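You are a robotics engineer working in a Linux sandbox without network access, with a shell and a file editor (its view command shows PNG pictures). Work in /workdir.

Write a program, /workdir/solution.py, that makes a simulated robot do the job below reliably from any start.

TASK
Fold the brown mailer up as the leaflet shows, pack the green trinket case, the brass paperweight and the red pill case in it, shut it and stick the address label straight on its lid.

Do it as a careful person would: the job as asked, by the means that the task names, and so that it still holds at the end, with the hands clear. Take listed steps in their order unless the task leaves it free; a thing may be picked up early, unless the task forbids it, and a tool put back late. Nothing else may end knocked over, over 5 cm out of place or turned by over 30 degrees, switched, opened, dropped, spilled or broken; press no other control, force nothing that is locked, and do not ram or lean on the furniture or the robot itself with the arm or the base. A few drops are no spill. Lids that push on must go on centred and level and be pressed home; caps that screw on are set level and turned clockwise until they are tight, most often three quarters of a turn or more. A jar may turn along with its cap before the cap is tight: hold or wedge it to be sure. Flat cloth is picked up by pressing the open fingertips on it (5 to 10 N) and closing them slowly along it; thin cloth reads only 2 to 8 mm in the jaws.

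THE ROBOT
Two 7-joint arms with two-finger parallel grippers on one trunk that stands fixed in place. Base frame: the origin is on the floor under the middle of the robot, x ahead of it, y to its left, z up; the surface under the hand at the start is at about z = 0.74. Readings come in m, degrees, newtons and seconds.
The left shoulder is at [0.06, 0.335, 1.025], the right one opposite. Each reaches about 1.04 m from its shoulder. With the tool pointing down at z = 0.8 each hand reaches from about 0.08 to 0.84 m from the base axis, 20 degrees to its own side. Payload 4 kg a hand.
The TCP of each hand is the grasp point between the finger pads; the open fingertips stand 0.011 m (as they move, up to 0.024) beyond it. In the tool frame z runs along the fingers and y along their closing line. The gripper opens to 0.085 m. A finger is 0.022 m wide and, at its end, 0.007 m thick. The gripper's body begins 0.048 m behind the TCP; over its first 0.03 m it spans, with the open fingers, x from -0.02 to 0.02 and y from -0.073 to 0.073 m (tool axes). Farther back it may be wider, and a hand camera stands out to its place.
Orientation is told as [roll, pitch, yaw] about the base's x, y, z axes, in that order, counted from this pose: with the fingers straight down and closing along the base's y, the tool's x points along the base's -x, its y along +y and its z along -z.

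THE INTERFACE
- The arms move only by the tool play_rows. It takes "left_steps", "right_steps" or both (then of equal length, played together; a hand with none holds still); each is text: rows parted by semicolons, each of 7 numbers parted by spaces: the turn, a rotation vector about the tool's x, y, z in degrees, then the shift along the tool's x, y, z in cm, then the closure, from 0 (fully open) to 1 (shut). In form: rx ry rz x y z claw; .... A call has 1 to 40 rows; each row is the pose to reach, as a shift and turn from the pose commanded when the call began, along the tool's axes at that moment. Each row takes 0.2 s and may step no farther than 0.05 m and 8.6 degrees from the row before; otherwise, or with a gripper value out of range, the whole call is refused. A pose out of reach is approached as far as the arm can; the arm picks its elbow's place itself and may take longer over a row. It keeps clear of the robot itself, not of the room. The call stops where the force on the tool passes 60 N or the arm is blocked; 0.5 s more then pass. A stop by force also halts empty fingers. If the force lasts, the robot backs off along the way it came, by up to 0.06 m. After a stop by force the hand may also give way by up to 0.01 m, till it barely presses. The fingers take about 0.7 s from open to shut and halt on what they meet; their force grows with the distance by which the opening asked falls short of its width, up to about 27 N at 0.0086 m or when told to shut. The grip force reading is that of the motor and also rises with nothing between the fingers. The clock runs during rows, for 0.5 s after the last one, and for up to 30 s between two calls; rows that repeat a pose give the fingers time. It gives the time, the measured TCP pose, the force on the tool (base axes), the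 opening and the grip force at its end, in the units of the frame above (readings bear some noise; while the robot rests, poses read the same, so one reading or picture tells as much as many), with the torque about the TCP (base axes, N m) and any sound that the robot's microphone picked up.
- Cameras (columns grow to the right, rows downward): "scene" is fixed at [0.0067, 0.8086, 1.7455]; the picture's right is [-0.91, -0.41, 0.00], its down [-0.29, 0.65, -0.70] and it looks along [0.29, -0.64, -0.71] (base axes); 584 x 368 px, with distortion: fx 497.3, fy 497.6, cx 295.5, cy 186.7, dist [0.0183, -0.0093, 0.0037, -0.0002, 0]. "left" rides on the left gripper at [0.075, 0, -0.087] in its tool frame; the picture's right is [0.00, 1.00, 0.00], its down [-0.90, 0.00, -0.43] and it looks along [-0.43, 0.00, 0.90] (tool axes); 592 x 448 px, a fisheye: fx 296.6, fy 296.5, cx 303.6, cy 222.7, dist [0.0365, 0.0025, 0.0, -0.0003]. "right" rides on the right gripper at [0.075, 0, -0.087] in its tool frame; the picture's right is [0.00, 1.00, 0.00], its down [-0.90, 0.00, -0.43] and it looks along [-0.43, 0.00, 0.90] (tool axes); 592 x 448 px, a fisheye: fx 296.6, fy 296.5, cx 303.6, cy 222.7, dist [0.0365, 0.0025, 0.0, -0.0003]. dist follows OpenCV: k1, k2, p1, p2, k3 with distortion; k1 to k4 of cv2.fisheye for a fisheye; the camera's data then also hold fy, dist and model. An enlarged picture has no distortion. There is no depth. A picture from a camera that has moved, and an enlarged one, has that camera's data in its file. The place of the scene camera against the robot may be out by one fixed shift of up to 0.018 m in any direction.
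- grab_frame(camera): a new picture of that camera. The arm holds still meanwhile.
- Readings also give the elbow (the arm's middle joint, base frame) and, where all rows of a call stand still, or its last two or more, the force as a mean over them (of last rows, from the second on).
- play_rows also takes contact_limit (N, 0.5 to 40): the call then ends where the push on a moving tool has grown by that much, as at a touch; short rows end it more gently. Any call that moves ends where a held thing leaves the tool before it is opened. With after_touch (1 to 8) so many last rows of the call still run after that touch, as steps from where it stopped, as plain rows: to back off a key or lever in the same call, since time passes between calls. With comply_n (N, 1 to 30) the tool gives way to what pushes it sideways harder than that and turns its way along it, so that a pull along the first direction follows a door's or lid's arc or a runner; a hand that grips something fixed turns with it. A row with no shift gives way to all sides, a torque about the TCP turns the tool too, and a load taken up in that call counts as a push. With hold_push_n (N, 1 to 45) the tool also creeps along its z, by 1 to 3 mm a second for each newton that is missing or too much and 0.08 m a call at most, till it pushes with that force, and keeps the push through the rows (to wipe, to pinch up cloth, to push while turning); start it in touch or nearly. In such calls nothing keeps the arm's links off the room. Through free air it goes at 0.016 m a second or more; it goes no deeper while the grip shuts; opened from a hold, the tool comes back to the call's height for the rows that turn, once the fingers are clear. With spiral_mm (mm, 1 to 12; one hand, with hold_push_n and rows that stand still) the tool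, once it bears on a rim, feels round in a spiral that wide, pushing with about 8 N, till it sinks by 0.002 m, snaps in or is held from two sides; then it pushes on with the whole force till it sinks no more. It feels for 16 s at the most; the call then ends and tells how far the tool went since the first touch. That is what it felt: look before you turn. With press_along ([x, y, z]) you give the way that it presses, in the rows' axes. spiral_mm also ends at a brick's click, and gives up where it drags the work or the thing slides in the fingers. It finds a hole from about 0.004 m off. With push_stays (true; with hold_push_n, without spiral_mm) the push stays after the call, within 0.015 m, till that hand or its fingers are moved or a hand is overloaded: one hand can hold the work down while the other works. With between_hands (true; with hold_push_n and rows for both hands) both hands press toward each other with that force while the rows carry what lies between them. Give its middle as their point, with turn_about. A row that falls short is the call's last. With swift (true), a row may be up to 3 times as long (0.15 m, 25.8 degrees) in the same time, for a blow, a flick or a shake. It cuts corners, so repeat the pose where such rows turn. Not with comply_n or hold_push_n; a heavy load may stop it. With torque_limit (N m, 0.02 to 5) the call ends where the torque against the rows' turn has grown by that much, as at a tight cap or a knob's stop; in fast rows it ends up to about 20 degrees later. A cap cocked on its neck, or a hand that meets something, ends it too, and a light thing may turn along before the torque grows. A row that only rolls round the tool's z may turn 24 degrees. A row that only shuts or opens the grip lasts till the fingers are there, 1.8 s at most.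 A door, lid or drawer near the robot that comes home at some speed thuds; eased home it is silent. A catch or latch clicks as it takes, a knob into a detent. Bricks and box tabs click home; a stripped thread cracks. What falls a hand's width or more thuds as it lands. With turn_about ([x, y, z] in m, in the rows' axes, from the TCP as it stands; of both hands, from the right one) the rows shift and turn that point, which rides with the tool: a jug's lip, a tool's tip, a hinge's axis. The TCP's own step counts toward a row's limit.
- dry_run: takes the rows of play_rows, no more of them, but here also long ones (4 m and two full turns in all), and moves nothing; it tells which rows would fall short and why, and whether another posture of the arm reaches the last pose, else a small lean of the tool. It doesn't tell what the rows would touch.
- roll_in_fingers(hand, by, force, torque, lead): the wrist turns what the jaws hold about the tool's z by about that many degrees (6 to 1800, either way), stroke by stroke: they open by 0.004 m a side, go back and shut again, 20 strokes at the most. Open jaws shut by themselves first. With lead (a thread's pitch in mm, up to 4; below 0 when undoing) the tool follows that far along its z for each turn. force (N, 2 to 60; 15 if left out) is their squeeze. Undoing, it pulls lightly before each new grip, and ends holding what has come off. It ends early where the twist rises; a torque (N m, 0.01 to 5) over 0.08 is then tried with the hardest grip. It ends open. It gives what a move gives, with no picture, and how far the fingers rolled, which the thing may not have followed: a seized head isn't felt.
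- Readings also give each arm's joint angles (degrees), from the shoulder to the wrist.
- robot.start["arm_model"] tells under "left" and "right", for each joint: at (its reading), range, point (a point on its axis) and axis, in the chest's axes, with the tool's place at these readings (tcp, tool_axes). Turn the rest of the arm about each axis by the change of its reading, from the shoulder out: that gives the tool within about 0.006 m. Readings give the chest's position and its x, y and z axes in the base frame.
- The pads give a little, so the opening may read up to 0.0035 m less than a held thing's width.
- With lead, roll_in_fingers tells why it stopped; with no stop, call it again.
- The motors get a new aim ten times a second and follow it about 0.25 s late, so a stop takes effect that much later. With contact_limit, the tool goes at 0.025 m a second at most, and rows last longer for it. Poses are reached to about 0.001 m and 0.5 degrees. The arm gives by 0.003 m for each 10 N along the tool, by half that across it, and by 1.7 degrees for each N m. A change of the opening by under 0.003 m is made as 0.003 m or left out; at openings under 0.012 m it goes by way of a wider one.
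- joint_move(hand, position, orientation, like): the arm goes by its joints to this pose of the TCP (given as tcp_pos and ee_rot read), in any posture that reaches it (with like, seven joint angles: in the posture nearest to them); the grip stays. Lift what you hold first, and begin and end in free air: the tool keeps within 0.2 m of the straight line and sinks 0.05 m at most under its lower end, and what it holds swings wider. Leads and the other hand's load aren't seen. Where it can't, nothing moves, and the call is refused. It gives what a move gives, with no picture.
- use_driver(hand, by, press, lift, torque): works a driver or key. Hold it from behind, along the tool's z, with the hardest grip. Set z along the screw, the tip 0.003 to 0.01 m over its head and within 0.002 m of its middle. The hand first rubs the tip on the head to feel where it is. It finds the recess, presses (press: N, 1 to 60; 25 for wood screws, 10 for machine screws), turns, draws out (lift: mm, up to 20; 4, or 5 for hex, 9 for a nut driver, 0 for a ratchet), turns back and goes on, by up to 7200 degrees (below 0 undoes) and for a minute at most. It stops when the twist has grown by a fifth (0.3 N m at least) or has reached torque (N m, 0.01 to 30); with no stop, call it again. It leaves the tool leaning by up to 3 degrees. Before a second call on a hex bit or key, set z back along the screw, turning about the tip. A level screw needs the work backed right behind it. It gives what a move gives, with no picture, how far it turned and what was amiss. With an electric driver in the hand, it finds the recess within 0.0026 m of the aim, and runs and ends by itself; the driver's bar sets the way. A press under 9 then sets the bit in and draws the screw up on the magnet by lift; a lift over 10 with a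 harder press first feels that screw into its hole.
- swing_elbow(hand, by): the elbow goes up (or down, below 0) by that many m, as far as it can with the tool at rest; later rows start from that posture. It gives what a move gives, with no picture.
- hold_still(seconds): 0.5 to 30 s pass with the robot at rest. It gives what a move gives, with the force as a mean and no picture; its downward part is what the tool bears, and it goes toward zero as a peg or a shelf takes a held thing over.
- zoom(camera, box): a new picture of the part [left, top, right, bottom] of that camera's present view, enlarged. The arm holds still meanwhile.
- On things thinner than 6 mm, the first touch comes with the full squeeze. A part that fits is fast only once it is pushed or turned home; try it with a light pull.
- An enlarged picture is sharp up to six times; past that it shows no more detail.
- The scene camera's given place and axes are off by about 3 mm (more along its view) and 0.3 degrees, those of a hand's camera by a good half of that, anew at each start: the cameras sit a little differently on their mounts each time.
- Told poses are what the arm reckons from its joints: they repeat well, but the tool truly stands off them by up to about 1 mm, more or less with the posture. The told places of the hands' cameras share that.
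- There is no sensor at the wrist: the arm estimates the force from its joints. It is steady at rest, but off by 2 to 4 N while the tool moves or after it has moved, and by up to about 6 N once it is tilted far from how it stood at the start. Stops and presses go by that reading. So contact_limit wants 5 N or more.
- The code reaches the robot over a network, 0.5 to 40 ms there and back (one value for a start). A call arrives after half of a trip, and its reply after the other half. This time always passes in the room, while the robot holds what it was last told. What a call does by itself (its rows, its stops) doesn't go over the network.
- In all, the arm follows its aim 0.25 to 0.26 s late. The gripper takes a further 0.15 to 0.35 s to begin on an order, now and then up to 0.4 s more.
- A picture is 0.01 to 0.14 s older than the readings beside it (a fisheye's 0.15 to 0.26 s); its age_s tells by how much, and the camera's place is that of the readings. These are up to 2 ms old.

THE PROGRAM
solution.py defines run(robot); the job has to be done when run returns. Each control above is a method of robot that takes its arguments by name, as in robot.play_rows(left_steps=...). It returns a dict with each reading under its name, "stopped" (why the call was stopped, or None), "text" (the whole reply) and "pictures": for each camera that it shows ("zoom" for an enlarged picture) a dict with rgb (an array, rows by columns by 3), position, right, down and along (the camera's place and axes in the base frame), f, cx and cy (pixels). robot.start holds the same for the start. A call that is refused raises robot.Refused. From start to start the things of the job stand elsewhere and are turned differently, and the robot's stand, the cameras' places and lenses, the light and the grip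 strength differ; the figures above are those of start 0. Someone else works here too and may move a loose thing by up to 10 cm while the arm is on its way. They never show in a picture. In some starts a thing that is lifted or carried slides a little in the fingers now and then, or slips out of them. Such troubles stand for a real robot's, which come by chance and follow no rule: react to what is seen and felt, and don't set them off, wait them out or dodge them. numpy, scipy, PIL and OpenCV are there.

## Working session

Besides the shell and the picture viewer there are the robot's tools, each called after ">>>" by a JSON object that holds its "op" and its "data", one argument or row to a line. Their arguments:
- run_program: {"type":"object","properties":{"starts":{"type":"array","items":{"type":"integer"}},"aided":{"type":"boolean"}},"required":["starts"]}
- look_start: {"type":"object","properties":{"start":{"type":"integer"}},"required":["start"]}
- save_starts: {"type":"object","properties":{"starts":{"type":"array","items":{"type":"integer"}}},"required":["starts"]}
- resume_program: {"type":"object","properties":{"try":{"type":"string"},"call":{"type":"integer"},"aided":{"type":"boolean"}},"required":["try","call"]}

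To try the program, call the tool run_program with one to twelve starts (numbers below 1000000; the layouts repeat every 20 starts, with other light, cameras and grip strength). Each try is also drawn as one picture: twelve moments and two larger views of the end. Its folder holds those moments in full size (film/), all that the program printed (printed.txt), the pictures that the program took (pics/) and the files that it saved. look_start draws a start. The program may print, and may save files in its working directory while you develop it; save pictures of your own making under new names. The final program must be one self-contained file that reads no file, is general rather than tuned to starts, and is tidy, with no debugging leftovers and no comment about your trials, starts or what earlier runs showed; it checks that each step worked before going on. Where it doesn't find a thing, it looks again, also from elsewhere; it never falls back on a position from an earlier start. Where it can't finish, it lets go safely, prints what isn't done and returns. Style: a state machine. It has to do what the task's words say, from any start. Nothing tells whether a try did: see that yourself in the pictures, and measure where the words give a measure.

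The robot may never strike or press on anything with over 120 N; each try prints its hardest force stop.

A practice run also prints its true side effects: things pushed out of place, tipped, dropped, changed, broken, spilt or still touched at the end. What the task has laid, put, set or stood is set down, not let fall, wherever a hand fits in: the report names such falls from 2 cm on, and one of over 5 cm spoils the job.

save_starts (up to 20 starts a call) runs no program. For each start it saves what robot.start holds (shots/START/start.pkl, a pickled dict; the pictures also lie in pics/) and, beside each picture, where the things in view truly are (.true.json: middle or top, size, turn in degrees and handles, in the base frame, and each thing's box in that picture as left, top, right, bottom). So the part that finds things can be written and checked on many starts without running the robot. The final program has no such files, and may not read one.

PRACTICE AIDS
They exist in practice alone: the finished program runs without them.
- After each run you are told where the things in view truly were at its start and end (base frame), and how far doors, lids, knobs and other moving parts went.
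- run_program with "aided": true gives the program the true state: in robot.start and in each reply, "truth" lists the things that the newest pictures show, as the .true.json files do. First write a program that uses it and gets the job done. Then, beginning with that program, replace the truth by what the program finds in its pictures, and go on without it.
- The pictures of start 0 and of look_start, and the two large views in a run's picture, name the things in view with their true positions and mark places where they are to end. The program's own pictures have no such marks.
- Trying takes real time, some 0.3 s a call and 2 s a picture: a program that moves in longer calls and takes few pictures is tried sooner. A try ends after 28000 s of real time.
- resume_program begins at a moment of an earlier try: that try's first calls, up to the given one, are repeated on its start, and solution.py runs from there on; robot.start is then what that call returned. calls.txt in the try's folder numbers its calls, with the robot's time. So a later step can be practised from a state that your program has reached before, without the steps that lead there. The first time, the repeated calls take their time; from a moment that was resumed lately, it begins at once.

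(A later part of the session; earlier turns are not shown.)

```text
truly, parts that move: brown mailer back wall turns from 90 (shut) to 0 (open) degrees: -0 at the start, -0 to 151.8 on the way, 90.9 at the end; brown mailer lid turns from 90 (shut) to 0 (open) degrees: -0 at the start, -16.2 to 91.5 on the way, 91.5 at the end; brown mailer left lid wing turns from 90 (shut) to 0 (open) degrees: 0 at the start, 0 to 167.7 on the way, 97.5 at the end; brown mailer left back ear turns from 90 (shut) to 0 (open) degrees: 0 at the start, -42.2 to 149.8 on the way, 89.5 at the end; brown mailer tuck flap turns from 90 (shut) to 0 (open) degrees: -0 at the start, -0 to 115.1 on the way, 88 at the end; brown mailer right lid wing turns from 90 (shut) to 0 (open) degrees: 0 at the start, -26 to 166.7 on the way, 96.5 at the end; brown mailer right back ear turns from 90 (shut) to 0 (open) degrees: 0 at the start, -42.2 to 150.6 on the way, 89.5 at the end; brown mailer left outer wall turns from 90 (shut) to 0 (open) degrees: -0 at the start, -0.1 to 90.5 on the way, 89.5 at the end
The mailer is packed and shut; the label lies 0.8 degrees askew.

start 161: the program ran to its end; ended at 792 s after 451 calls; force stops 0; side effects: none; picture: runs/058_start161/film.png
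truly, at the start (base frame, m): brown mailer middle [0.406, -0.052, 0.741], turned -90.0 degrees; green trinket case middle [0.683, -0.174, 0.748], turned -156.0 degrees; brown mailer inside top [0.41, -0.052, 0.743], turned -90.0 degrees; brass paperweight middle [0.533, -0.248, 0.748], turned -153.0 degrees; red pill case middle [0.405, -0.363, 0.749], turned 32.0 degrees; address label middle [0.468, 0.31, 0.815], turned -89.0 degrees; brown mailer left back ear middle [0.491, 0.073, 0.741], turned to 0.0 degrees (shut 90.0, open 0.0); brown mailer left lid wing middle [0.577, 0.06, 0.741], turned to 0.0 degrees (shut 90.0, open 0.0); brown mailer left inner wall middle [0.407, 0.145, 0.741], turned to 0.0 degrees (shut 90.0, open 0.0); label dispenser middle [0.543, 0.31, 0.782], turned -89.0 degrees; brown mailer left wall top middle [0.407, 0.113, 0.741], turned to 0.0 degrees (shut 90.0, open 0.0); brown mailer left outer wall middle [0.407, 0.081, 0.741], turned to -0.0 degrees (shut 90.0, open 0.0); brown mailer back wall middle [0.492, -0.052, 0.741], turned to -0.0 degrees (shut 90.0, open 0.0); brown mailer lid middle [0.575, -0.053, 0.741], turned to -0.0 degrees (shut 90.0, open 0.0); brown mailer left front ear middle [0.323, 0.074, 0.741], turned to -0.0 degrees (shut 90.0, open 0.0); brown mailer tuck flap middle [0.656, -0.053, 0.741], turned to -0.0 degrees (shut 90.0, open 0.0)
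truly, at the end (base frame, m): brown mailer middle [0.524, -0.069, 0.741], turned -86.0 degrees; address label middle [0.527, -0.088, 0.799], turned -86.0 degrees; brown mailer right wall top middle [0.531, -0.169, 0.799], turned to 91.4 degrees (shut 90.0, open 0.0); brown mailer lid middle [0.525, -0.069, 0.797], turned to 91.5 degrees (shut 90.0, open 0.0); brown mailer right lid wing middle [0.531, -0.159, 0.776], turned to 96.4 degrees (shut 90.0, open 0.0); brown mailer left wall top middle [0.518, 0.031, 0.8], turned to 90.0 degrees (shut 90.0, open 0.0); brown mailer right inner wall middle [0.53, -0.165, 0.771], turned to 87.9 degrees (shut 90.0, open 0.0); brown mailer right outer wall middle [0.531, -0.173, 0.771], turned to 89.5 degrees (shut 90.0, open 0.0); brown mailer back wall middle [0.58, -0.066, 0.771], turned to 90.9 degrees (shut 90.0, open 0.0); brown mailer left outer wall middle [0.518, 0.034, 0.771], turned to 89.5 degrees (shut 90.0, open 0.0); brown mailer left lid wing middle [0.519, 0.02, 0.776], turned to 96.2 degrees (shut 90.0, open 0.0); brown mailer left inner wall middle [0.518, 0.027, 0.771], turned to 89.2 degrees (shut 90.0, open 0.0); brown mailer tuck flap middle [0.471, -0.073, 0.769], turned to 88.1 degrees (shut 90.0, open 0.0); brown mailer front wall middle [0.468, -0.073, 0.77], turned to 89.4 degrees (shut 90.0, open 0.0); label dispenser middle [0.543, 0.31, 0.782], turned -89.0 degrees; mailer leaflet middle [0.895, -0.052, 0.873], turned -94.0 degrees
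truly, parts that move: brown mailer left back ear turns from 90 (shut) to 0 (open) degrees: 0 at the start, -41.8 to 149.6 on the way, 89.5 at the end; brown mailer left lid wing turns from 90 (shut) to 0 (open) degrees: 0 at the start, 0 to 166.7 on the way, 96.2 at the end; brown mailer left inner wall turns from 90 (shut) to 0 (open) degrees: 0 at the start, 0 to 128 on the way, 89.2 at the end; brown mailer left wall top turns from 90 (shut) to 0 (open) degrees: 0 at the start, 0 to 92.8 on the way, 90 at the end; brown mailer left outer wall turns from 90 (shut) to 0 (open) degrees: -0 at the start, -0.1 to 90.5 on the way, 89.5 at the end; brown mailer back wall turns from 90 (shut) to 0 (open) degrees: -0 at the start, -0 to 151.6 on the way, 90.9 at the end; brown mailer lid turns from 90 (shut) to 0 (open) degrees: -0 at the start, -17.7 to 91.5 on the way, 91.5 at the end; brown mailer left front ear turns from 90 (shut) to 0 (open) degrees: -0 at the start, -74.1 to 152.6 on the way, 89.5 at the end
The mailer is packed and shut; the label lies 0.6 degrees askew.

start 163: the program ran to its end; ended at 838 s after 490 calls; force stops 0; side effects: none; picture: runs/058_start163/film.png
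truly, at the start (base frame, m): brown mailer middle [0.332, 0.047, 0.741], turned -92.0 degrees; green trinket case middle [0.315, -0.329, 0.748], turned -136.0 degrees; brown mailer inside top [0.336, 0.047, 0.743], turned -92.0 degrees; brass paperweight middle [0.491, -0.197, 0.748], turned -27.0 degrees; red pill case middle [0.426, -0.308, 0.749], turned 145.0 degrees; address label middle [0.465, 0.299, 0.815], turned -53.0 degrees; brown mailer left lid wing middle [0.507, 0.153, 0.741], turned to 0.0 degrees (shut 90.0, open 0.0); brown mailer left back ear middle [0.422, 0.168, 0.741], turned to 0.0 degrees (shut 90.0, open 0.0); brown mailer lid middle [0.502, 0.04, 0.741], turned to -0.0 degrees (shut 90.0, open 0.0); brown mailer tuck flap middle [0.582, 0.036, 0.741], turned to -0.0 degrees (shut 90.0, open 0.0); label dispenser middle [0.524, 0.344, 0.782], turned -53.0 degrees; brown mailer back wall middle [0.418, 0.043, 0.741], turned to -0.0 degrees (shut 90.0, open 0.0); brown mailer left outer wall middle [0.338, 0.18, 0.741], turned to -0.0 degrees (shut 90.0, open 0.0); mailer leaflet middle [0.811, 0.137, 0.873], turned -97.0 degrees; brown mailer left wall top middle [0.339, 0.212, 0.741], turned to 0.0 degrees (shut 90.0, open 0.0); brown mailer right inner wall middle [0.324, -0.149, 0.741], turned to 0.0 degrees (shut 90.0, open 0.0)
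truly, at the end (base frame, m): address label middle [0.53, -0.094, 0.799], turned -86.0 degrees; brown mailer lid middle [0.526, -0.071, 0.797], turned to 91.5 degrees (shut 90.0, open 0.0); brown mailer left wall top middle [0.52, 0.029, 0.8], turned to 89.9 degrees (shut 90.0, open 0.0); brown mailer right wall top middle [0.531, -0.171, 0.799], turned to 91.4 degrees (shut 90.0, open 0.0); brown mailer left lid wing middle [0.521, 0.019, 0.776], turned to 94.9 degrees (shut 90.0, open 0.0); brown mailer back wall middle [0.581, -0.068, 0.771], turned to 90.9 degrees (shut 90.0, open 0.0); brown mailer left inner wall middle [0.52, 0.025, 0.771], turned to 89.4 degrees (shut 90.0, open 0.0); brown mailer left outer wall middle [0.52, 0.033, 0.771], turned to 89.5 degrees (shut 90.0, open 0.0); brown mailer front wall middle [0.468, -0.074, 0.77], turned to 89.5 degrees (shut 90.0, open 0.0); brown mailer tuck flap middle [0.471, -0.074, 0.769], turned to 88.0 degrees (shut 90.0, open 0.0); brown mailer left front ear middle [0.488, 0.027, 0.769], turned to 89.5 degrees (shut 90.0, open 0.0); brown mailer right outer wall middle [0.531, -0.174, 0.771], turned to 89.5 degrees (shut 90.0, open 0.0); brown mailer right lid wing middle [0.531, -0.161, 0.776], turned to 95.3 degrees (shut 90.0, open 0.0); brown mailer right inner wall middle [0.53, -0.167, 0.771], turned to 87.9 degrees (shut 90.0, open 0.0); mailer leaflet middle [0.812, 0.137, 0.873], turned -96.0 degrees; label dispenser middle [0.524, 0.344, 0.782], turned -53.0 degrees
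truly, parts that move: brown mailer left lid wing turns from 90 (shut) to 0 (open) degrees: 0 at the start, 0 to 165.9 on the way, 94.9 at the end; brown mailer left back ear turns from 90 (shut) to 0 (open) degrees: 0 at the start, -40.7 to 150.2 on the way, 89.5 at the end; brown mailer lid turns from 90 (shut) to 0 (open) degrees: -0 at the start, -16.4 to 91.5 on the way, 91.5 at the end; brown mailer tuck flap turns from 90 (shut) to 0 (open) degrees: -0 at the start, -0 to 114.6 on the way, 88 at the end; brown mailer back wall turns from 90 (shut) to 0 (open) degrees: -0 at the start, -0 to 151.3 on the way, 90.9 at the end; brown mailer left outer wall turns from 90 (shut) to 0 (open) degrees: -0 at the start, -0.1 to 90.5 on the way, 89.5 at the end; brown mailer left wall top turns from 90 (shut) to 0 (open) degrees: 0 at the start, 0 to 93.8 on the way, 89.9 at the end; brown mailer right inner wall turns from 90 (shut) to 0 (open) degrees: 0 at the start, 0 to 128.4 on the way, 87.9 at the end
Could not lay the blank out: the green trinket case is not in the fingers.
Could not make room on the left: the mailer has moved.
The mailer is packed and shut; the label lies 0.6 degrees askew.

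start 165: the program ran to its end; ended at 837 s after 486 calls; force stops 0; side effects: none; picture: runs/058_start165/film.png
truly, at the start (base frame, m): brown mailer middle [0.472, -0.053, 0.741], turned -66.0 degrees; green trinket case middle [0.578, -0.313, 0.748], turned -72.0 degrees; brown mailer inside top [0.476, -0.051, 0.743], turned -66.0 degrees; brass paperweight middle [0.416, -0.333, 0.748], turned -119.0 degrees; red pill case middle [0.374, -0.231, 0.749], turned 150.0 degrees; address label middle [0.396, 0.278, 0.815], turned -77.0 degrees; brown mailer left front ear middle [0.345, 0.028, 0.741], turned to -0.0 degrees (shut 90.0, open 0.0); brown mailer left outer wall middle [0.419, 0.068, 0.741], turned to -0.0 degrees (shut 90.0, open 0.0); brown mailer left wall top middle [0.406, 0.098, 0.741], turned to 0.0 degrees (shut 90.0, open 0.0); brown mailer left inner wall middle [0.393, 0.127, 0.741], turned to 0.0 degrees (shut 90.0, open 0.0); brown mailer right inner wall middle [0.552, -0.233, 0.741], turned to 0.0 degrees (shut 90.0, open 0.0); brown mailer front wall middle [0.394, -0.087, 0.741], turned to 0.0 degrees (shut 90.0, open 0.0); brown mailer left back ear middle [0.499, 0.095, 0.741], turned to 0.0 degrees (shut 90.0, open 0.0); brown mailer right wall top middle [0.539, -0.204, 0.741], turned to 0.0 degrees (shut 90.0, open 0.0); brown mailer right front ear middle [0.446, -0.201, 0.741], turned to -0.0 degrees (shut 90.0, open 0.0); brown mailer back wall middle [0.551, -0.018, 0.741], turned to -0.0 degrees (shut 90.0, open 0.0)
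truly, at the end (base frame, m): address label middle [0.531, -0.095, 0.799], turned -87.0 degrees; brown mailer lid middle [0.527, -0.073, 0.797], turned to 91.5 degrees (shut 90.0, open 0.0); brown mailer left wall top middle [0.52, 0.027, 0.8], turned to 90.0 degrees (shut 90.0, open 0.0); brown mailer right wall top middle [0.532, -0.173, 0.799], turned to 91.5 degrees (shut 90.0, open 0.0); brown mailer left lid wing middle [0.521, 0.016, 0.776], turned to 95.8 degrees (shut 90.0, open 0.0); brown mailer left inner wall middle [0.52, 0.023, 0.771], turned to 89.3 degrees (shut 90.0, open 0.0); brown mailer back wall middle [0.582, -0.07, 0.771], turned to 90.9 degrees (shut 90.0, open 0.0); brown mailer left outer wall middle [0.52, 0.03, 0.771], turned to 89.5 degrees (shut 90.0, open 0.0); brown mailer tuck flap middle [0.472, -0.076, 0.769], turned to 88.0 degrees (shut 90.0, open 0.0); brown mailer front wall middle [0.469, -0.077, 0.77], turned to 89.4 degrees (shut 90.0, open 0.0); brown mailer left front ear middle [0.488, 0.025, 0.769], turned to 89.5 degrees (shut 90.0, open 0.0); brown mailer right outer wall middle [0.532, -0.177, 0.771], turned to 89.5 degrees (shut 90.0, open 0.0); brown mailer right lid wing middle [0.532, -0.163, 0.776], turned to 95.7 degrees (shut 90.0, open 0.0); brown mailer right inner wall middle [0.532, -0.169, 0.771], turned to 87.8 degrees (shut 90.0, open 0.0); label dispenser middle [0.469, 0.295, 0.782], turned -77.0 degrees; mailer leaflet middle [0.948, -0.009, 0.873], turned -101.0 degrees
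truly, parts that move: brown mailer left front ear turns from 90 (shut) to 0 (open) degrees: -0 at the start, -73.3 to 150.7 on the way, 89.5 at the end; brown mailer left outer wall turns from 90 (shut) to 0 (open) degrees: -0 at the start, -0.1 to 90.5 on the way, 89.5 at the end; brown mailer left wall top turns from 90 (shut) to 0 (open) degrees: 0 at the start, 0 to 93.9 on the way, 90 at the end; brown mailer left inner wall turns from 90 (shut) to 0 (open) degrees: 0 at the start, 0 to 126.8 on the way, 89.3 at the end; brown mailer right inner wall turns from 90 (shut) to 0 (open) degrees: 0 at the start, 0 to 129.9 on the way, 87.8 at the end; brown mailer front wall turns from 90 (shut) to 0 (open) degrees: 0 at the start, 0 to 159.4 on the way, 89.4 at the end; brown mailer left back ear turns from 90 (shut) to 0 (open) degrees: 0 at the start, -41 to 149 on the way, 89.5 at the end; brown mailer right wall top turns from 90 (shut) to 0 (open) degrees: 0 at the start, 0 to 94.1 on the way, 91.5 at the end
Could not lay the blank out: a move ended early (stopped in row 1 (right hand): the held thing left the tool; the commanded pose is now the measured one).
Could not pack the paperweight: a move ended early (stopped in row 1 (right hand): the held thing left the tool; the commanded pose is now the measured one).
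The mailer is packed and shut; the label lies -0.0 degrees askew.

start 166: the program ran to its end; ended at 755 s after 447 calls; force stops 0; side effects: none; picture: runs/058_start166/film.png
truly, at the start (base frame, m): brown mailer middle [0.388, 0.025, 0.741], turned -86.0 degrees; green trinket case middle [0.677, -0.188, 0.748], turned -4.0 degrees; brown mailer inside top [0.392, 0.025, 0.743], turned -86.0 degrees; brass paperweight middle [0.372, -0.3, 0.748], turned 105.0 degrees; red pill case middle [0.564, -0.233, 0.749], turned -105.0 degrees; address label middle [0.563, 0.235, 0.815], turned -112.0 degrees; label dispenser middle [0.632, 0.208, 0.782], turned -112.0 degrees; brown mailer left lid wing middle [0.55, 0.15, 0.741], turned to 0.0 degrees (shut 90.0, open 0.0); brown mailer left back ear middle [0.463, 0.156, 0.741], turned to 0.0 degrees (shut 90.0, open 0.0); brown mailer lid middle [0.557, 0.037, 0.741], turned to -0.0 degrees (shut 90.0, open 0.0); brown mailer back wall middle [0.473, 0.031, 0.741], turned to -0.0 degrees (shut 90.0, open 0.0); brown mailer left outer wall middle [0.378, 0.157, 0.741], turned to -0.0 degrees (shut 90.0, open 0.0); brown mailer left wall top middle [0.376, 0.189, 0.741], turned to 0.0 degrees (shut 90.0, open 0.0); brown mailer tuck flap middle [0.637, 0.043, 0.741], turned to -0.0 degrees (shut 90.0, open 0.0); brown mailer left inner wall middle [0.374, 0.221, 0.741], turned to 0.0 degrees (shut 90.0, open 0.0); brown mailer right inner wall middle [0.402, -0.171, 0.741], turned to 0.0 degrees (shut 90.0, open 0.0)
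truly, at the end (base frame, m): brown mailer middle [0.523, -0.07, 0.741], turned -86.0 degrees; address label middle [0.527, -0.089, 0.799], turned -87.0 degrees; brown mailer right wall top middle [0.529, -0.17, 0.799], turned to 90.9 degrees (shut 90.0, open 0.0); brown mailer lid middle [0.524, -0.07, 0.797], turned to 91.5 degrees (shut 90.0, open 0.0); brown mailer right lid wing middle [0.529, -0.16, 0.776], turned to 94.3 degrees (shut 90.0, open 0.0); brown mailer left wall top middle [0.517, 0.03, 0.8], turned to 86.6 degrees (shut 90.0, open 0.0); brown mailer right inner wall middle [0.529, -0.166, 0.771], turned to 88.4 degrees (shut 90.0, open 0.0); brown mailer right outer wall middle [0.53, -0.173, 0.771], turned to 89.5 degrees (shut 90.0, open 0.0); brown mailer left outer wall middle [0.517, 0.033, 0.771], turned to 89.5 degrees (shut 90.0, open 0.0); brown mailer back wall middle [0.579, -0.067, 0.771], turned to 90.9 degrees (shut 90.0, open 0.0); brown mailer left lid wing middle [0.518, 0.02, 0.776], turned to 96.1 degrees (shut 90.0, open 0.0); brown mailer left inner wall middle [0.517, 0.026, 0.771], turned to 92.6 degrees (shut 90.0, open 0.0); brown mailer tuck flap middle [0.47, -0.073, 0.769], turned to 88.1 degrees (shut 90.0, open 0.0); brown mailer front wall middle [0.467, -0.074, 0.77], turned to 89.4 degrees (shut 90.0, open 0.0); label dispenser middle [0.632, 0.208, 0.782], turned -112.0 degrees; mailer leaflet middle [0.866, -0.136, 0.873], turned -101.0 degrees
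truly, parts that move: brown mailer left lid wing turns from 90 (shut) to 0 (open) degrees: 0 at the start, 0 to 167.8 on the way, 96.1 at the end; brown mailer left back ear turns from 90 (shut) to 0 (open) degrees: 0 at the start, -41.8 to 149.3 on the way, 89.5 at the end; brown mailer lid turns from 90 (shut) to 0 (open) degrees: -0 at the start, -17 to 91.5 on the way, 91.5 at the end; brown mailer back wall turns from 90 (shut) to 0 (open) degrees: -0 at the start, -0 to 151.5 on the way, 90.9 at the end; brown mailer left outer wall turns from 90 (shut) to 0 (open) degrees: -0 at the start, -0.1 to 90.5 on the way, 89.5 at the end; brown mailer left wall top turns from 90 (shut) to 0 (open) degrees: 0 at the start, 0 to 91 on the way, 86.6 at the end; brown mailer tuck flap turns from 90 (shut) to 0 (open) degrees: -0 at the start, -0 to 121.1 on the way, 88.1 at the end; brown mailer left inner wall turns from 90 (shut) to 0 (open) degrees: 0 at the start, 0 to 125.6 on the way, 92.6 at the end
The mailer is packed and shut; the label lies 0.2 degrees askew.

start 167: the program ran to its end; ended at 778 s after 465 calls; force stops 0; side effects: none; picture: runs/058_start167/film.png
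truly, at the start (base frame, m): brown mailer middle [0.498, -0.06, 0.741], turned -53.0 degrees; green trinket case middle [0.715, -0.242, 0.748], turned 90.0 degrees; brown mailer inside top [0.501, -0.058, 0.743], turned -53.0 degrees; brass paperweight middle [0.496, -0.298, 0.748], turned -66.0 degrees; red pill case middle [0.388, -0.33, 0.749], turned 95.0 degrees; address label middle [0.611, 0.217, 0.815], turned -60.0 degrees; brown mailer left wall top middle [0.399, 0.072, 0.741], turned to 0.0 degrees (shut 90.0, open 0.0); brown mailer left outer wall middle [0.419, 0.046, 0.741], turned to -0.0 degrees (shut 90.0, open 0.0); brown mailer left inner wall middle [0.38, 0.098, 0.741], turned to 0.0 degrees (shut 90.0, open 0.0); brown mailer left front ear middle [0.356, -0.01, 0.741], turned to -0.0 degrees (shut 90.0, open 0.0); brown mailer left back ear middle [0.491, 0.09, 0.741], turned to 0.0 degrees (shut 90.0, open 0.0); brown mailer front wall middle [0.429, -0.111, 0.741], turned to 0.0 degrees (shut 90.0, open 0.0); brown mailer right front ear middle [0.504, -0.211, 0.741], turned to -0.0 degrees (shut 90.0, open 0.0); brown mailer back wall middle [0.566, -0.009, 0.741], turned to -0.0 degrees (shut 90.0, open 0.0); brown mailer left lid wing middle [0.567, 0.132, 0.741], turned to 0.0 degrees (shut 90.0, open 0.0); brown mailer right wall top middle [0.596, -0.193, 0.741], turned to 0.0 degrees (shut 90.0, open 0.0)
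truly, at the end (base frame, m): brown mailer middle [0.526, -0.072, 0.741], turned -87.0 degrees; address label middle [0.532, -0.088, 0.799], turned -85.0 degrees; brown mailer right wall top middle [0.532, -0.172, 0.799], turned to 90.9 degrees (shut 90.0, open 0.0); brown mailer lid middle [0.526, -0.072, 0.797], turned to 91.5 degrees (shut 90.0, open 0.0); brown mailer right lid wing middle [0.532, -0.161, 0.776], turned to 95.8 degrees (shut 90.0, open 0.0); brown mailer left wall top middle [0.52, 0.028, 0.8], turned to 87.0 degrees (shut 90.0, open 0.0); brown mailer right inner wall middle [0.531, -0.168, 0.771], turned to 88.4 degrees (shut 90.0, open 0.0); brown mailer right outer wall middle [0.532, -0.175, 0.771], turned to 89.5 degrees (shut 90.0, open 0.0); brown mailer left outer wall middle [0.52, 0.032, 0.771], turned to 89.5 degrees (shut 90.0, open 0.0); brown mailer left lid wing middle [0.521, 0.018, 0.776], turned to 96.4 degrees (shut 90.0, open 0.0); brown mailer back wall middle [0.582, -0.068, 0.771], turned to 90.9 degrees (shut 90.0, open 0.0); brown mailer left inner wall middle [0.52, 0.024, 0.771], turned to 92.3 degrees (shut 90.0, open 0.0); brown mailer front wall middle [0.469, -0.075, 0.77], turned to 89.4 degrees (shut 90.0, open 0.0); brown mailer tuck flap middle [0.472, -0.075, 0.769], turned to 88.1 degrees (shut 90.0, open 0.0); label dispenser middle [0.675, 0.255, 0.782], turned -60.0 degrees
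truly, parts that move: brown mailer left wall top turns from 90 (shut) to 0 (open) degrees: 0 at the start, -0.1 to 90.3 on the way, 87 at the end; brown mailer left outer wall turns from 90 (shut) to 0 (open) degrees: -0 at the start, -0.1 to 90.5 on the way, 89.5 at the end; brown mailer left inner wall turns from 90 (shut) to 0 (open) degrees: 0 at the start, 0 to 126.3 on the way, 92.3 at the end; brown mailer left front ear turns from 90 (shut) to 0 (open) degrees: -0 at the start, -73.6 to 150.6 on the way, 89.5 at the end; brown mailer left back ear turns from 90 (shut) to 0 (open) degrees: 0 at the start, -41.3 to 149.5 on the way, 89.5 at the end; brown mailer front wall turns from 90 (shut) to 0 (open) degrees: 0 at the start, 0 to 159.5 on the way, 89.4 at the end; brown mailer right front ear turns from 90 (shut) to 0 (open) degrees: -0 at the start, -73.6 to 151.8 on the way, 89.5 at the end; brown mailer back wall turns from 90 (shut) to 0 (open) degrees: -0 at the start, -0 to 151.5 on the way, 90.9 at the end
Could not lay the blank out: the brass paperweight is not in the fingers.
The mailer is packed and shut; the label lies 1.2 degrees askew.

start 168: the program ran to its end; ended at 781 s after 438 calls; force stops 0; side effects: none; picture: runs/058_start168/film.png
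truly, at the start (base frame, m): brown mailer middle [0.413, 0.182, 0.741], turned -90.0 degrees; green trinket case middle [0.634, -0.057, 0.748], turned 89.0 degrees; brown mailer inside top [0.417, 0.182, 0.743], turned -90.0 degrees; brass paperweight middle [0.473, -0.144, 0.748], turned -174.0 degrees; red pill case middle [0.368, -0.26, 0.749], turned -77.0 degrees; address label middle [0.483, 0.411, 0.815], turned -97.0 degrees; brown mailer right inner wall middle [0.415, -0.015, 0.741], turned to 0.0 degrees (shut 90.0, open 0.0); brown mailer right wall top middle [0.415, 0.017, 0.741], turned to 0.0 degrees (shut 90.0, open 0.0); brown mailer right outer wall middle [0.414, 0.049, 0.741], turned to -0.0 degrees (shut 90.0, open 0.0); brown mailer right back ear middle [0.499, 0.058, 0.741], turned to 0.0 degrees (shut 90.0, open 0.0); brown mailer right front ear middle [0.33, 0.056, 0.741], turned to -0.0 degrees (shut 90.0, open 0.0); brown mailer right lid wing middle [0.585, 0.07, 0.741], turned to 0.0 degrees (shut 90.0, open 0.0); brown mailer left back ear middle [0.497, 0.307, 0.741], turned to 0.0 degrees (shut 90.0, open 0.0); label dispenser middle [0.557, 0.402, 0.782], turned -97.0 degrees; brown mailer left outer wall middle [0.412, 0.314, 0.741], turned to -0.0 degrees (shut 90.0, open 0.0); brown mailer back wall middle [0.499, 0.182, 0.741], turned to -0.0 degrees (shut 90.0, open 0.0)
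truly, at the end (base frame, m): brown mailer middle [0.515, -0.09, 0.741], turned -87.0 degrees; address label middle [0.517, -0.11, 0.799], turned -87.0 degrees; brown mailer right wall top middle [0.519, -0.19, 0.799], turned to 91.6 degrees (shut 90.0, open 0.0); brown mailer lid middle [0.515, -0.09, 0.797], turned to 91.5 degrees (shut 90.0, open 0.0); brown mailer right lid wing middle [0.519, -0.18, 0.776], turned to 96.5 degrees (shut 90.0, open 0.0); brown mailer left wall top middle [0.51, 0.01, 0.8], turned to 86.8 degrees (shut 90.0, open 0.0); brown mailer right inner wall middle [0.519, -0.186, 0.771], turned to 87.7 degrees (shut 90.0, open 0.0); brown mailer right outer wall middle [0.519, -0.194, 0.771], turned to 89.5 degrees (shut 90.0, open 0.0); brown mailer left outer wall middle [0.51, 0.013, 0.771], turned to 89.5 degrees (shut 90.0, open 0.0); brown mailer back wall middle [0.571, -0.088, 0.771], turned to 90.9 degrees (shut 90.0, open 0.0); brown mailer left lid wing middle [0.511, -0.001, 0.776], turned to 96.5 degrees (shut 90.0, open 0.0); brown mailer left inner wall middle [0.51, 0.006, 0.771], turned to 92.5 degrees (shut 90.0, open 0.0); brown mailer tuck flap middle [0.461, -0.093, 0.769], turned to 88.0 degrees (shut 90.0, open 0.0); brown mailer front wall middle [0.458, -0.093, 0.77], turned to 89.4 degrees (shut 90.0, open 0.0); label dispenser middle [0.557, 0.402, 0.782], turned -97.0 degrees
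truly, parts that move: brown mailer right inner wall turns from 90 (shut) to 0 (open) degrees: 0 at the start, 0 to 127.2 on the way, 87.7 at the end; brown mailer right wall top turns from 90 (shut) to 0 (open) degrees: 0 at the start, 0 to 94 on the way, 91.6 at the end; brown mailer right outer wall turns from 90 (shut) to 0 (open) degrees: -0 at the start, -0 to 90.5 on the way, 89.5 at the end; brown mailer right back ear turns from 90 (shut) to 0 (open) degrees: 0 at the start, -42.7 to 149.5 on the way, 89.5 at the end; brown mailer right front ear turns from 90 (shut) to 0 (open) degrees: -0 at the start, -74 to 149.7 on the way, 89.5 at the end; brown mailer right lid wing turns from 90 (shut) to 0 (open) degrees: 0 at the start, -26.4 to 167 on the way, 96.5 at the end; brown mailer left back ear turns from 90 (shut) to 0 (open) degrees: 0 at the start, -42.7 to 148.3 on the way, 89.5 at the end; brown mailer left outer wall turns from 90 (shut) to 0 (open) degrees: -0 at the start, -0.1 to 90.4 on the way, 89.5 at the end
The mailer is packed and shut; the label lies 0.8 degrees askew.

start 169: the program ran to its end; ended at 784 s after 453 calls; force stops 0; side effects: none; picture: runs/058_start169/film.png
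truly, at the start (base frame, m): brown mailer middle [0.556, 0.016, 0.741], turned -83.0 degrees; green trinket case middle [0.613, -0.249, 0.748], turned 177.0 degrees; brown mailer inside top [0.56, 0.016, 0.743], turned -83.0 degrees; brass paperweight middle [0.493, -0.382, 0.748], turned 173.0 degrees; red pill case middle [0.401, -0.332, 0.749], turned -101.0 degrees; address label middle [0.634, 0.314, 0.815], turned -105.0 degrees; brown mailer left outer wall middle [0.539, 0.147, 0.741], turned to -0.0 degrees (shut 90.0, open 0.0); brown mailer left wall top middle [0.535, 0.179, 0.741], turned to 0.0 degrees (shut 90.0, open 0.0); brown mailer left front ear middle [0.457, 0.129, 0.741], turned to -0.0 degrees (shut 90.0, open 0.0); brown mailer left inner wall middle [0.531, 0.211, 0.741], turned to 0.0 degrees (shut 90.0, open 0.0); brown mailer left back ear middle [0.624, 0.15, 0.741], turned to 0.0 degrees (shut 90.0, open 0.0); brown mailer front wall middle [0.472, 0.005, 0.741], turned to 0.0 degrees (shut 90.0, open 0.0); brown mailer back wall middle [0.641, 0.026, 0.741], turned to -0.0 degrees (shut 90.0, open 0.0); brown mailer left lid wing middle [0.711, 0.15, 0.741], turned to 0.0 degrees (shut 90.0, open 0.0); brown mailer lid middle [0.724, 0.037, 0.741], turned to -0.0 degrees (shut 90.0, open 0.0); brown mailer right inner wall middle [0.581, -0.18, 0.741], turned to 0.0 degrees (shut 90.0, open 0.0)
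truly, at the end (base frame, m): brown mailer middle [0.517, -0.092, 0.741], turned -87.0 degrees; address label middle [0.519, -0.11, 0.799], turned -86.0 degrees; brown mailer right wall top middle [0.522, -0.192, 0.799], turned to 91.5 degrees (shut 90.0, open 0.0); brown mailer lid middle [0.517, -0.092, 0.797], turned to 91.5 degrees (shut 90.0, open 0.0); brown mailer right lid wing middle [0.522, -0.182, 0.776], turned to 96.5 degrees (shut 90.0, open 0.0); brown mailer left wall top middle [0.511, 0.008, 0.8], turned to 89.0 degrees (shut 90.0, open 0.0); brown mailer right inner wall middle [0.522, -0.188, 0.771], turned to 87.8 degrees (shut 90.0, open 0.0); brown mailer right outer wall middle [0.522, -0.195, 0.771], turned to 89.5 degrees (shut 90.0, open 0.0); brown mailer left outer wall middle [0.511, 0.011, 0.771], turned to 89.5 degrees (shut 90.0, open 0.0); brown mailer back wall middle [0.572, -0.089, 0.771], turned to 90.9 degrees (shut 90.0, open 0.0); brown mailer left lid wing middle [0.512, -0.002, 0.776], turned to 96.1 degrees (shut 90.0, open 0.0); brown mailer left inner wall middle [0.511, 0.004, 0.771], turned to 90.3 degrees (shut 90.0, open 0.0); brown mailer tuck flap middle [0.463, -0.095, 0.769], turned to 88.0 degrees (shut 90.0, open 0.0); brown mailer front wall middle [0.46, -0.095, 0.77], turned to 89.4 degrees (shut 90.0, open 0.0); label dispenser middle [0.706, 0.295, 0.782], turned -105.0 degrees
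truly, parts that move: brown mailer left outer wall turns from 90 (shut) to 0 (open) degrees: -0 at the start, -0.1 to 90.5 on the way, 89.5 at the end; brown mailer left wall top turns from 90 (shut) to 0 (open) degrees: 0 at the start, 0 to 91.7 on the way, 89 at the end; brown mailer left front ear turns from 90 (shut) to 0 (open) degrees: -0 at the start, -74.4 to 150.7 on the way, 89.5 at the end; brown mailer left inner wall turns from 90 (shut) to 0 (open) degrees: 0 at the start, 0 to 128.5 on the way, 90.3 at the end; brown mailer left back ear turns from 90 (shut) to 0 (open) degrees: 0 at the start, -39.7 to 149.2 on the way, 89.5 at the end; brown mailer front wall turns from 90 (shut) to 0 (open) degrees: 0 at the start, 0 to 159.8 on the way, 89.4 at the end; brown mailer back wall turns from 90 (shut) to 0 (open) degrees: -0 at the start, -0 to 151.1 on the way, 90.9 at the end; brown mailer left lid wing turns from 90 (shut) to 0 (open) degrees: 0 at the start, 0 to 166.6 on the way, 96.1 at the end
Could not lay the blank out: a move ended early (stopped in row 2 (right hand): the held thing left the tool; the commanded pose is now the measured one).
The mailer is packed and shut; the label lies 1.0 degrees askew.

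start 170: the program ran to its end; ended at 794 s after 466 calls; force stops 0; side effects: none; picture: runs/058_start170/film.png
truly, at the start (base frame, m): brown mailer middle [0.538, -0.006, 0.741], turned -101.0 degrees; green trinket case middle [0.665, -0.27, 0.748], turned -66.0 degrees; brown mailer inside top [0.542, -0.007, 0.743], turned -101.0 degrees; brass paperweight middle [0.525, -0.457, 0.748], turned -92.0 degrees; red pill case middle [0.476, -0.336, 0.749], turned -20.0 degrees; address label middle [0.642, 0.188, 0.815], turned -64.0 degrees; brown mailer front wall middle [0.455, 0.01, 0.741], turned to 0.0 degrees (shut 90.0, open 0.0); brown mailer left front ear middle [0.479, 0.132, 0.741], turned to -0.0 degrees (shut 90.0, open 0.0); brown mailer left outer wall middle [0.564, 0.124, 0.741], turned to -0.0 degrees (shut 90.0, open 0.0); brown mailer left wall top middle [0.57, 0.156, 0.741], turned to 0.0 degrees (shut 90.0, open 0.0); brown mailer right front ear middle [0.432, -0.113, 0.741], turned to -0.0 degrees (shut 90.0, open 0.0); brown mailer left inner wall middle [0.576, 0.187, 0.741], turned to 0.0 degrees (shut 90.0, open 0.0); brown mailer back wall middle [0.622, -0.023, 0.741], turned to -0.0 degrees (shut 90.0, open 0.0); brown mailer left back ear middle [0.645, 0.1, 0.741], turned to 0.0 degrees (shut 90.0, open 0.0); brown mailer right outer wall middle [0.513, -0.136, 0.741], turned to -0.0 degrees (shut 90.0, open 0.0); brown mailer right inner wall middle [0.501, -0.199, 0.741], turned to 0.0 degrees (shut 90.0, open 0.0)
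truly, at the end (base frame, m): brown mailer middle [0.524, -0.07, 0.741], turned -87.0 degrees; address label middle [0.529, -0.087, 0.799], turned -88.0 degrees; brown mailer right wall top middle [0.528, -0.17, 0.799], turned to 91.3 degrees (shut 90.0, open 0.0); brown mailer lid middle [0.524, -0.07, 0.797], turned to 91.5 degrees (shut 90.0, open 0.0); brown mailer right lid wing middle [0.528, -0.16, 0.776], turned to 95.5 degrees (shut 90.0, open 0.0); brown mailer left wall top middle [0.519, 0.03, 0.8], turned to 86.6 degrees (shut 90.0, open 0.0); brown mailer right inner wall middle [0.528, -0.166, 0.771], turned to 88.0 degrees (shut 90.0, open 0.0); brown mailer right outer wall middle [0.528, -0.173, 0.771], turned to 89.5 degrees (shut 90.0, open 0.0); brown mailer left outer wall middle [0.519, 0.033, 0.771], turned to 89.5 degrees (shut 90.0, open 0.0); brown mailer left lid wing middle [0.52, 0.02, 0.776], turned to 94.5 degrees (shut 90.0, open 0.0); brown mailer back wall middle [0.579, -0.067, 0.771], turned to 90.9 degrees (shut 90.0, open 0.0); brown mailer left inner wall middle [0.519, 0.026, 0.771], turned to 92.7 degrees (shut 90.0, open 0.0); brown mailer front wall middle [0.467, -0.073, 0.77], turned to 89.4 degrees (shut 90.0, open 0.0); brown mailer tuck flap middle [0.47, -0.072, 0.769], turned to 88.0 degrees (shut 90.0, open 0.0); label dispenser middle [0.709, 0.221, 0.782], turned -64.0 degrees
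truly, parts that move: brown mailer front wall turns from 90 (shut) to 0 (open) degrees: 0 at the start, -0.1 to 159.6 on the way, 89.4 at the end; brown mailer left front ear turns from 90 (shut) to 0 (open) degrees: -0 at the start, -74 to 150.6 on the way, 89.5 at the end; brown mailer left outer wall turns from 90 (shut) to 0 (open) degrees: -0 at the start, -0.1 to 90.5 on the way, 89.5 at the end; brown mailer left wall top turns from 90 (shut) to 0 (open) degrees: 0 at the start, 0 to 90.5 on the way, 86.6 at the end; brown mailer right front ear turns from 90 (shut) to 0 (open) degrees: -0 at the start, -74 to 148.1 on the way, 89.5 at the end; brown mailer left inner wall turns from 90 (shut) to 0 (open) degrees: 0 at the start, 0 to 126.7 on the way, 92.7 at the end; brown mailer back wall turns from 90 (shut) to 0 (open) degrees: -0 at the start, -0 to 151.4 on the way, 90.9 at the end; brown mailer left back ear turns from 90 (shut) to 0 (open) degrees: 0 at the start, -41 to 147.8 on the way, 89.5 at the end
Could not pack the trinket case: a move ended early (stopped in row 2 (right hand): the held thing left the tool; the commanded pose is now the measured one).
The mailer is packed and shut; the label lies -0.1 degrees askew.

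start 171: the program ran to its end; ended at 762 s after 446 calls; force stops 0; side effects: none; picture: runs/058_start171/film.png
truly, at the start (base frame, m): brown mailer middle [0.536, -0.157, 0.741], turned -85.0 degrees; green trinket case middle [0.54, -0.48, 0.748], turned -130.0 degrees; brown mailer inside top [0.54, -0.157, 0.743], turned -85.0 degrees; brass paperweight middle [0.651, -0.48, 0.748], turned -11.0 degrees; red pill case middle [0.409, -0.389, 0.749], turned -131.0 degrees; address label middle [0.652, 0.112, 0.815], turned -88.0 degrees; brown mailer left front ear middle [0.442, -0.039, 0.741], turned to -0.0 degrees (shut 90.0, open 0.0); brown mailer left wall top middle [0.523, 0.007, 0.741], turned to 0.0 degrees (shut 90.0, open 0.0); brown mailer left inner wall middle [0.521, 0.039, 0.741], turned to 0.0 degrees (shut 90.0, open 0.0); brown mailer left outer wall middle [0.526, -0.025, 0.741], turned to -0.0 degrees (shut 90.0, open 0.0); brown mailer front wall middle [0.451, -0.164, 0.741], turned to 0.0 degrees (shut 90.0, open 0.0); brown mailer left back ear middle [0.61, -0.026, 0.741], turned to 0.0 degrees (shut 90.0, open 0.0); brown mailer back wall middle [0.622, -0.15, 0.741], turned to -0.0 degrees (shut 90.0, open 0.0); brown mailer right inner wall middle [0.552, -0.353, 0.741], turned to 0.0 degrees (shut 90.0, open 0.0); brown mailer right front ear middle [0.462, -0.288, 0.741], turned to -0.0 degrees (shut 90.0, open 0.0); brown mailer right wall top middle [0.549, -0.322, 0.741], turned to 0.0 degrees (shut 90.0, open 0.0)
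truly, at the end (base frame, m): brown mailer middle [0.524, -0.104, 0.741], turned -87.0 degrees; address label middle [0.527, -0.123, 0.799], turned -86.0 degrees; brown mailer right wall top middle [0.53, -0.204, 0.799], turned to 90.9 degrees (shut 90.0, open 0.0); brown mailer lid middle [0.525, -0.104, 0.797], turned to 91.5 degrees (shut 90.0, open 0.0); brown mailer right lid wing middle [0.53, -0.193, 0.776], turned to 97.7 degrees (shut 90.0, open 0.0); brown mailer left wall top middle [0.518, -0.004, 0.8], turned to 89.0 degrees (shut 90.0, open 0.0); brown mailer right inner wall middle [0.53, -0.2, 0.771], turned to 88.4 degrees (shut 90.0, open 0.0); brown mailer right outer wall middle [0.53, -0.207, 0.771], turned to 89.5 degrees (shut 90.0, open 0.0); brown mailer back wall middle [0.58, -0.101, 0.771], turned to 90.9 degrees (shut 90.0, open 0.0); brown mailer left outer wall middle [0.518, -0.001, 0.771], turned to 89.5 degrees (shut 90.0, open 0.0); brown mailer left lid wing middle [0.52, -0.014, 0.776], turned to 96.1 degrees (shut 90.0, open 0.0); brown mailer left inner wall middle [0.519, -0.008, 0.771], turned to 90.3 degrees (shut 90.0, open 0.0); brown mailer tuck flap middle [0.47, -0.107, 0.769], turned to 88.0 degrees (shut 90.0, open 0.0); brown mailer front wall middle [0.467, -0.107, 0.77], turned to 89.4 degrees (shut 90.0, open 0.0); label dispenser middle [0.726, 0.115, 0.782], turned -88.0 degrees; mailer leaflet middle [0.972, -0.17, 0.873], turned -84.0 degrees
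truly, parts that move: brown mailer left front ear turns from 90 (shut) to 0 (open) degrees: -0 at the start, -74.6 to 150 on the way, 89.5 at the end; brown mailer left wall top turns from 90 (shut) to 0 (open) degrees: 0 at the start, 0 to 92.6 on the way, 89 at the end; brown mailer left inner wall turns from 90 (shut) to 0 (open) degrees: 0 at the start, 0 to 126.9 on the way, 90.3 at the end; brown mailer left outer wall turns from 90 (shut) to 0 (open) degrees: -0 at the start, -0.1 to 90.5 on the way, 89.5 at the end; brown mailer front wall turns from 90 (shut) to 0 (open) degrees: 0 at the start, 0 to 159.8 on the way, 89.4 at the end; brown mailer left back ear turns from 90 (shut) to 0 (open) degrees: 0 at the start, -41 to 147.3 on the way, 89.5 at the end; brown mailer back wall turns from 90 (shut) to 0 (open) degrees: -0 at the start, -0 to 151.4 on the way, 90.9 at the end; brown mailer right inner wall turns from 90 (shut) to 0 (open) degrees: 0 at the start, 0 to 126.3 on the way, 88.4 at the end
The mailer is packed and shut; the label lies 1.0 degrees askew.
```

```bash
cd /workdir; cat dev/chk.py; python3 dev/chk.py 058
```

```text
"""montage: last view into the open box and last view of the lid, for each try of a run"""
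import sys,glob,json,cv2,numpy as np
ims=[]
for d in sorted(glob.glob('/workdir/runs/%s_*'%sys.argv[1])):
    P=sorted(glob.glob(d+'/pics/*_right.json'),key=lambda f:int(f.split('/')[-1].split('_')[0]))
    J=[json.load(open(f)) for f in P]
    ok=[i for i,j in enumerate(J) if abs(j['position'][0]-0.425)<0.03 and -0.19<j['position'][1]<-0.07 and abs(j['position'][2]-0.982)<0.012 and abs(j['along'][1])<0.2]
    a=cv2.imread(P[ok[-1]][:-4]+'png')[40:360,90:510] if ok else np.zeros((320,420,3),np.uint8)
    pair=[cv2.imread(P[-1][:-4].replace('right',h)+'png') if h=='right' else cv2.imread(sorted(glob.glob(d+'/pics/*_left.png'),key=lambda f:int(f.split('/')[-1].split('_')[0]))[-1]) for h in ('right','left')]
    b=max(pair,key=lambda im:(im.min(2)>185).sum())[40:360,90:510]
    im=cv2.resize(np.hstack([a,b]),(588,224),interpolation=cv2.INTER_AREA)
    cv2.putText(im,d.split('start')[-1],(4,20),0,0.7,(0,255,255),2); ims.append(im)
ims+=[ims[0]*0]*(-len(ims)%3)
cv2.imwrite('/workdir/v.png',np.vstack([np.hstack(ims[i:i+3]) for i in range(0,len(ims),3)]))
```

View /workdir/v.png

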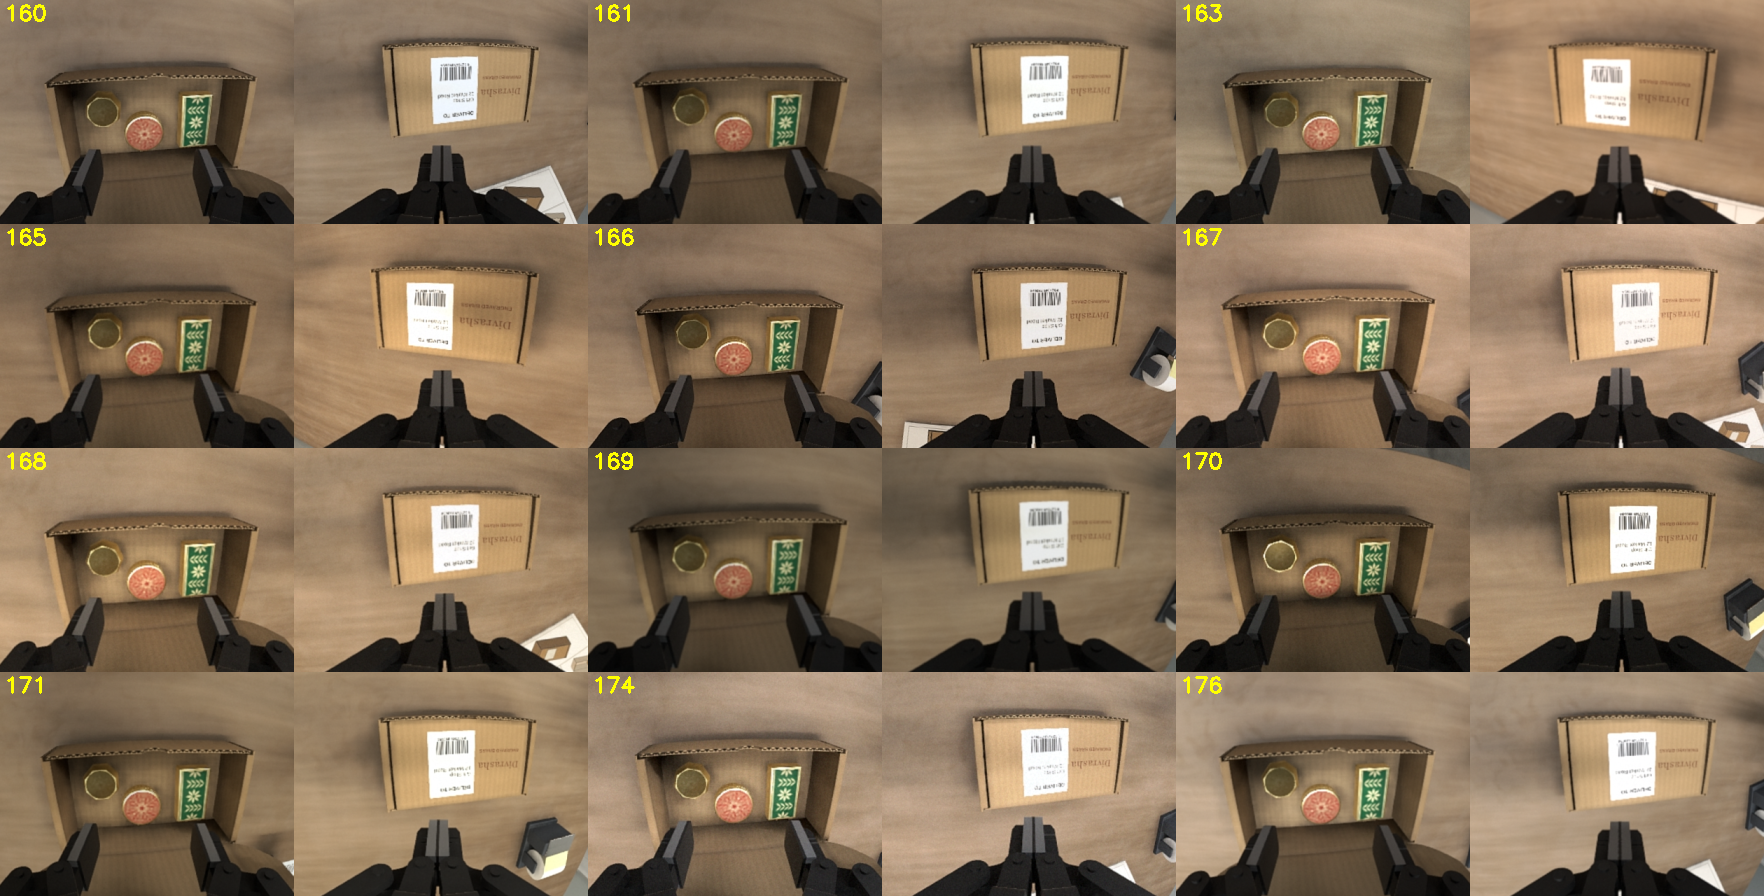

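```bash
cd /workdir; python3 - <<'EOF'
import glob
for d in sorted(glob.glob('runs/058_*')):
    n=sorted(int(f.split('/')[-1].split('_')[0]) for f in glob.glob(d+'/pics/*.png') if 'scene' not in f)
    print(d[-3:],[k for k in n if k>400 and k-1 not in n and k+1 not in n],end=' | ')
EOF
echo; cmp solution.py dev_058/solution.py && echo same; wc -l solution.py; grep -n "^import\|^from\|open(\|pickle\|truth\|TODO\|debug\|imwrite" solution.py; grep -n "#" solution.py; grep -n "print(" solution.py; head -24 solution.py; python3 -m pyflakes solution.py 2>&1 | head
```

```text
160 [439, 442, 447] | 161 [453, 456, 461] | 163 [495, 498, 503] | 165 [491, 494, 499] | 166 [450, 453, 458] | 167 [470, 473, 478] | 168 [441, 444, 449] | 169 [456, 459, 464] | 170 [469, 472, 477] | 171 [448, 451, 456] | 174 [470, 473, 478] | 176 [472, 475, 480] | 
same
1949 solution.py
7:import math
8:import re
9:import cv2
10:import numpy as np
11:from scipy.spatial.transform import Rotation
237:# The mailer's own frame (mm): origin under the middle of its floor, x to the right, y toward the lid.
820:# Rectangles (left, front, right, back) in the mailer's frame. For each stage of the folding: what the card covers,
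821:# what card and hands sweep below the height of the dispenser, and the place that suits both arms best.
973:# For each item: where it is set down, the hand's tilt there, and how far it is then pushed sideways.
995:    # Moving
1055:    # Looking
1170:    # Items
1291:    # Holding the mailer
1365:    # Folding
1551:    # Packing
1595:    # Shutting
1709:    # The label
1865:    # After a step has failed
1902:# Each state: its action and arguments, the stage whose work place it needs, and the next state.
583:    def footprint(self, body, x, y, yaw):
729:        piece = plane.footprint(ITEM_BODY[name], *place)
812:                taken = plane.footprint(ITEM_BODY[other], *box.point(place.origin)[:2], box.yaw + place.yaw)
815:        if image[plane.footprint(ITEM_BODY[name], x, y, yaw) > 0].mean() > enough:
1863:        print("The mailer is packed and shut; the label lies %.1f degrees askew." % (label["yaw"] - self.box.yaw))
1938:            print("Could not %s: %s." % (state, trouble))
1948:        print("Could not take the hands clear: %s." % trouble)
1949:    print("Not done: %s." % "; ".join(list(STATES)[list(STATES).index(state):]))
"""Folds the brown mailer, packs three things in it, shuts it and sticks the address label on its lid.

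The hands' cameras fit a hinged model of the mailer to their pictures before and after each step. The steps are the
states of `STATES`; one that fails is tried again after the hands have withdrawn and looked anew. Lengths are in mm,
angles in degrees, and `side` is 1 for the robot's right and -1 for its left.
"""
import math
import re
import cv2
import numpy as np
from scipy.spatial.transform import Rotation

HANDS = ("left", "right")
FULL_OPEN = 85.0
TOOL_DOWN = np.diag([-1.0, 1.0, -1.0])
X, Y, Z = np.eye(3)
SHOULDER = {"left": np.array([60.0, 335.0, 1025.0]), "right": np.array([60.0, -335.0, 1025.0])}
WRIST_LENGTH, NEAREST_WRIST = 310.0, 275.0


def vec(*values):
    return np.array(values, float)
python3.13: No module named pyflakes
```

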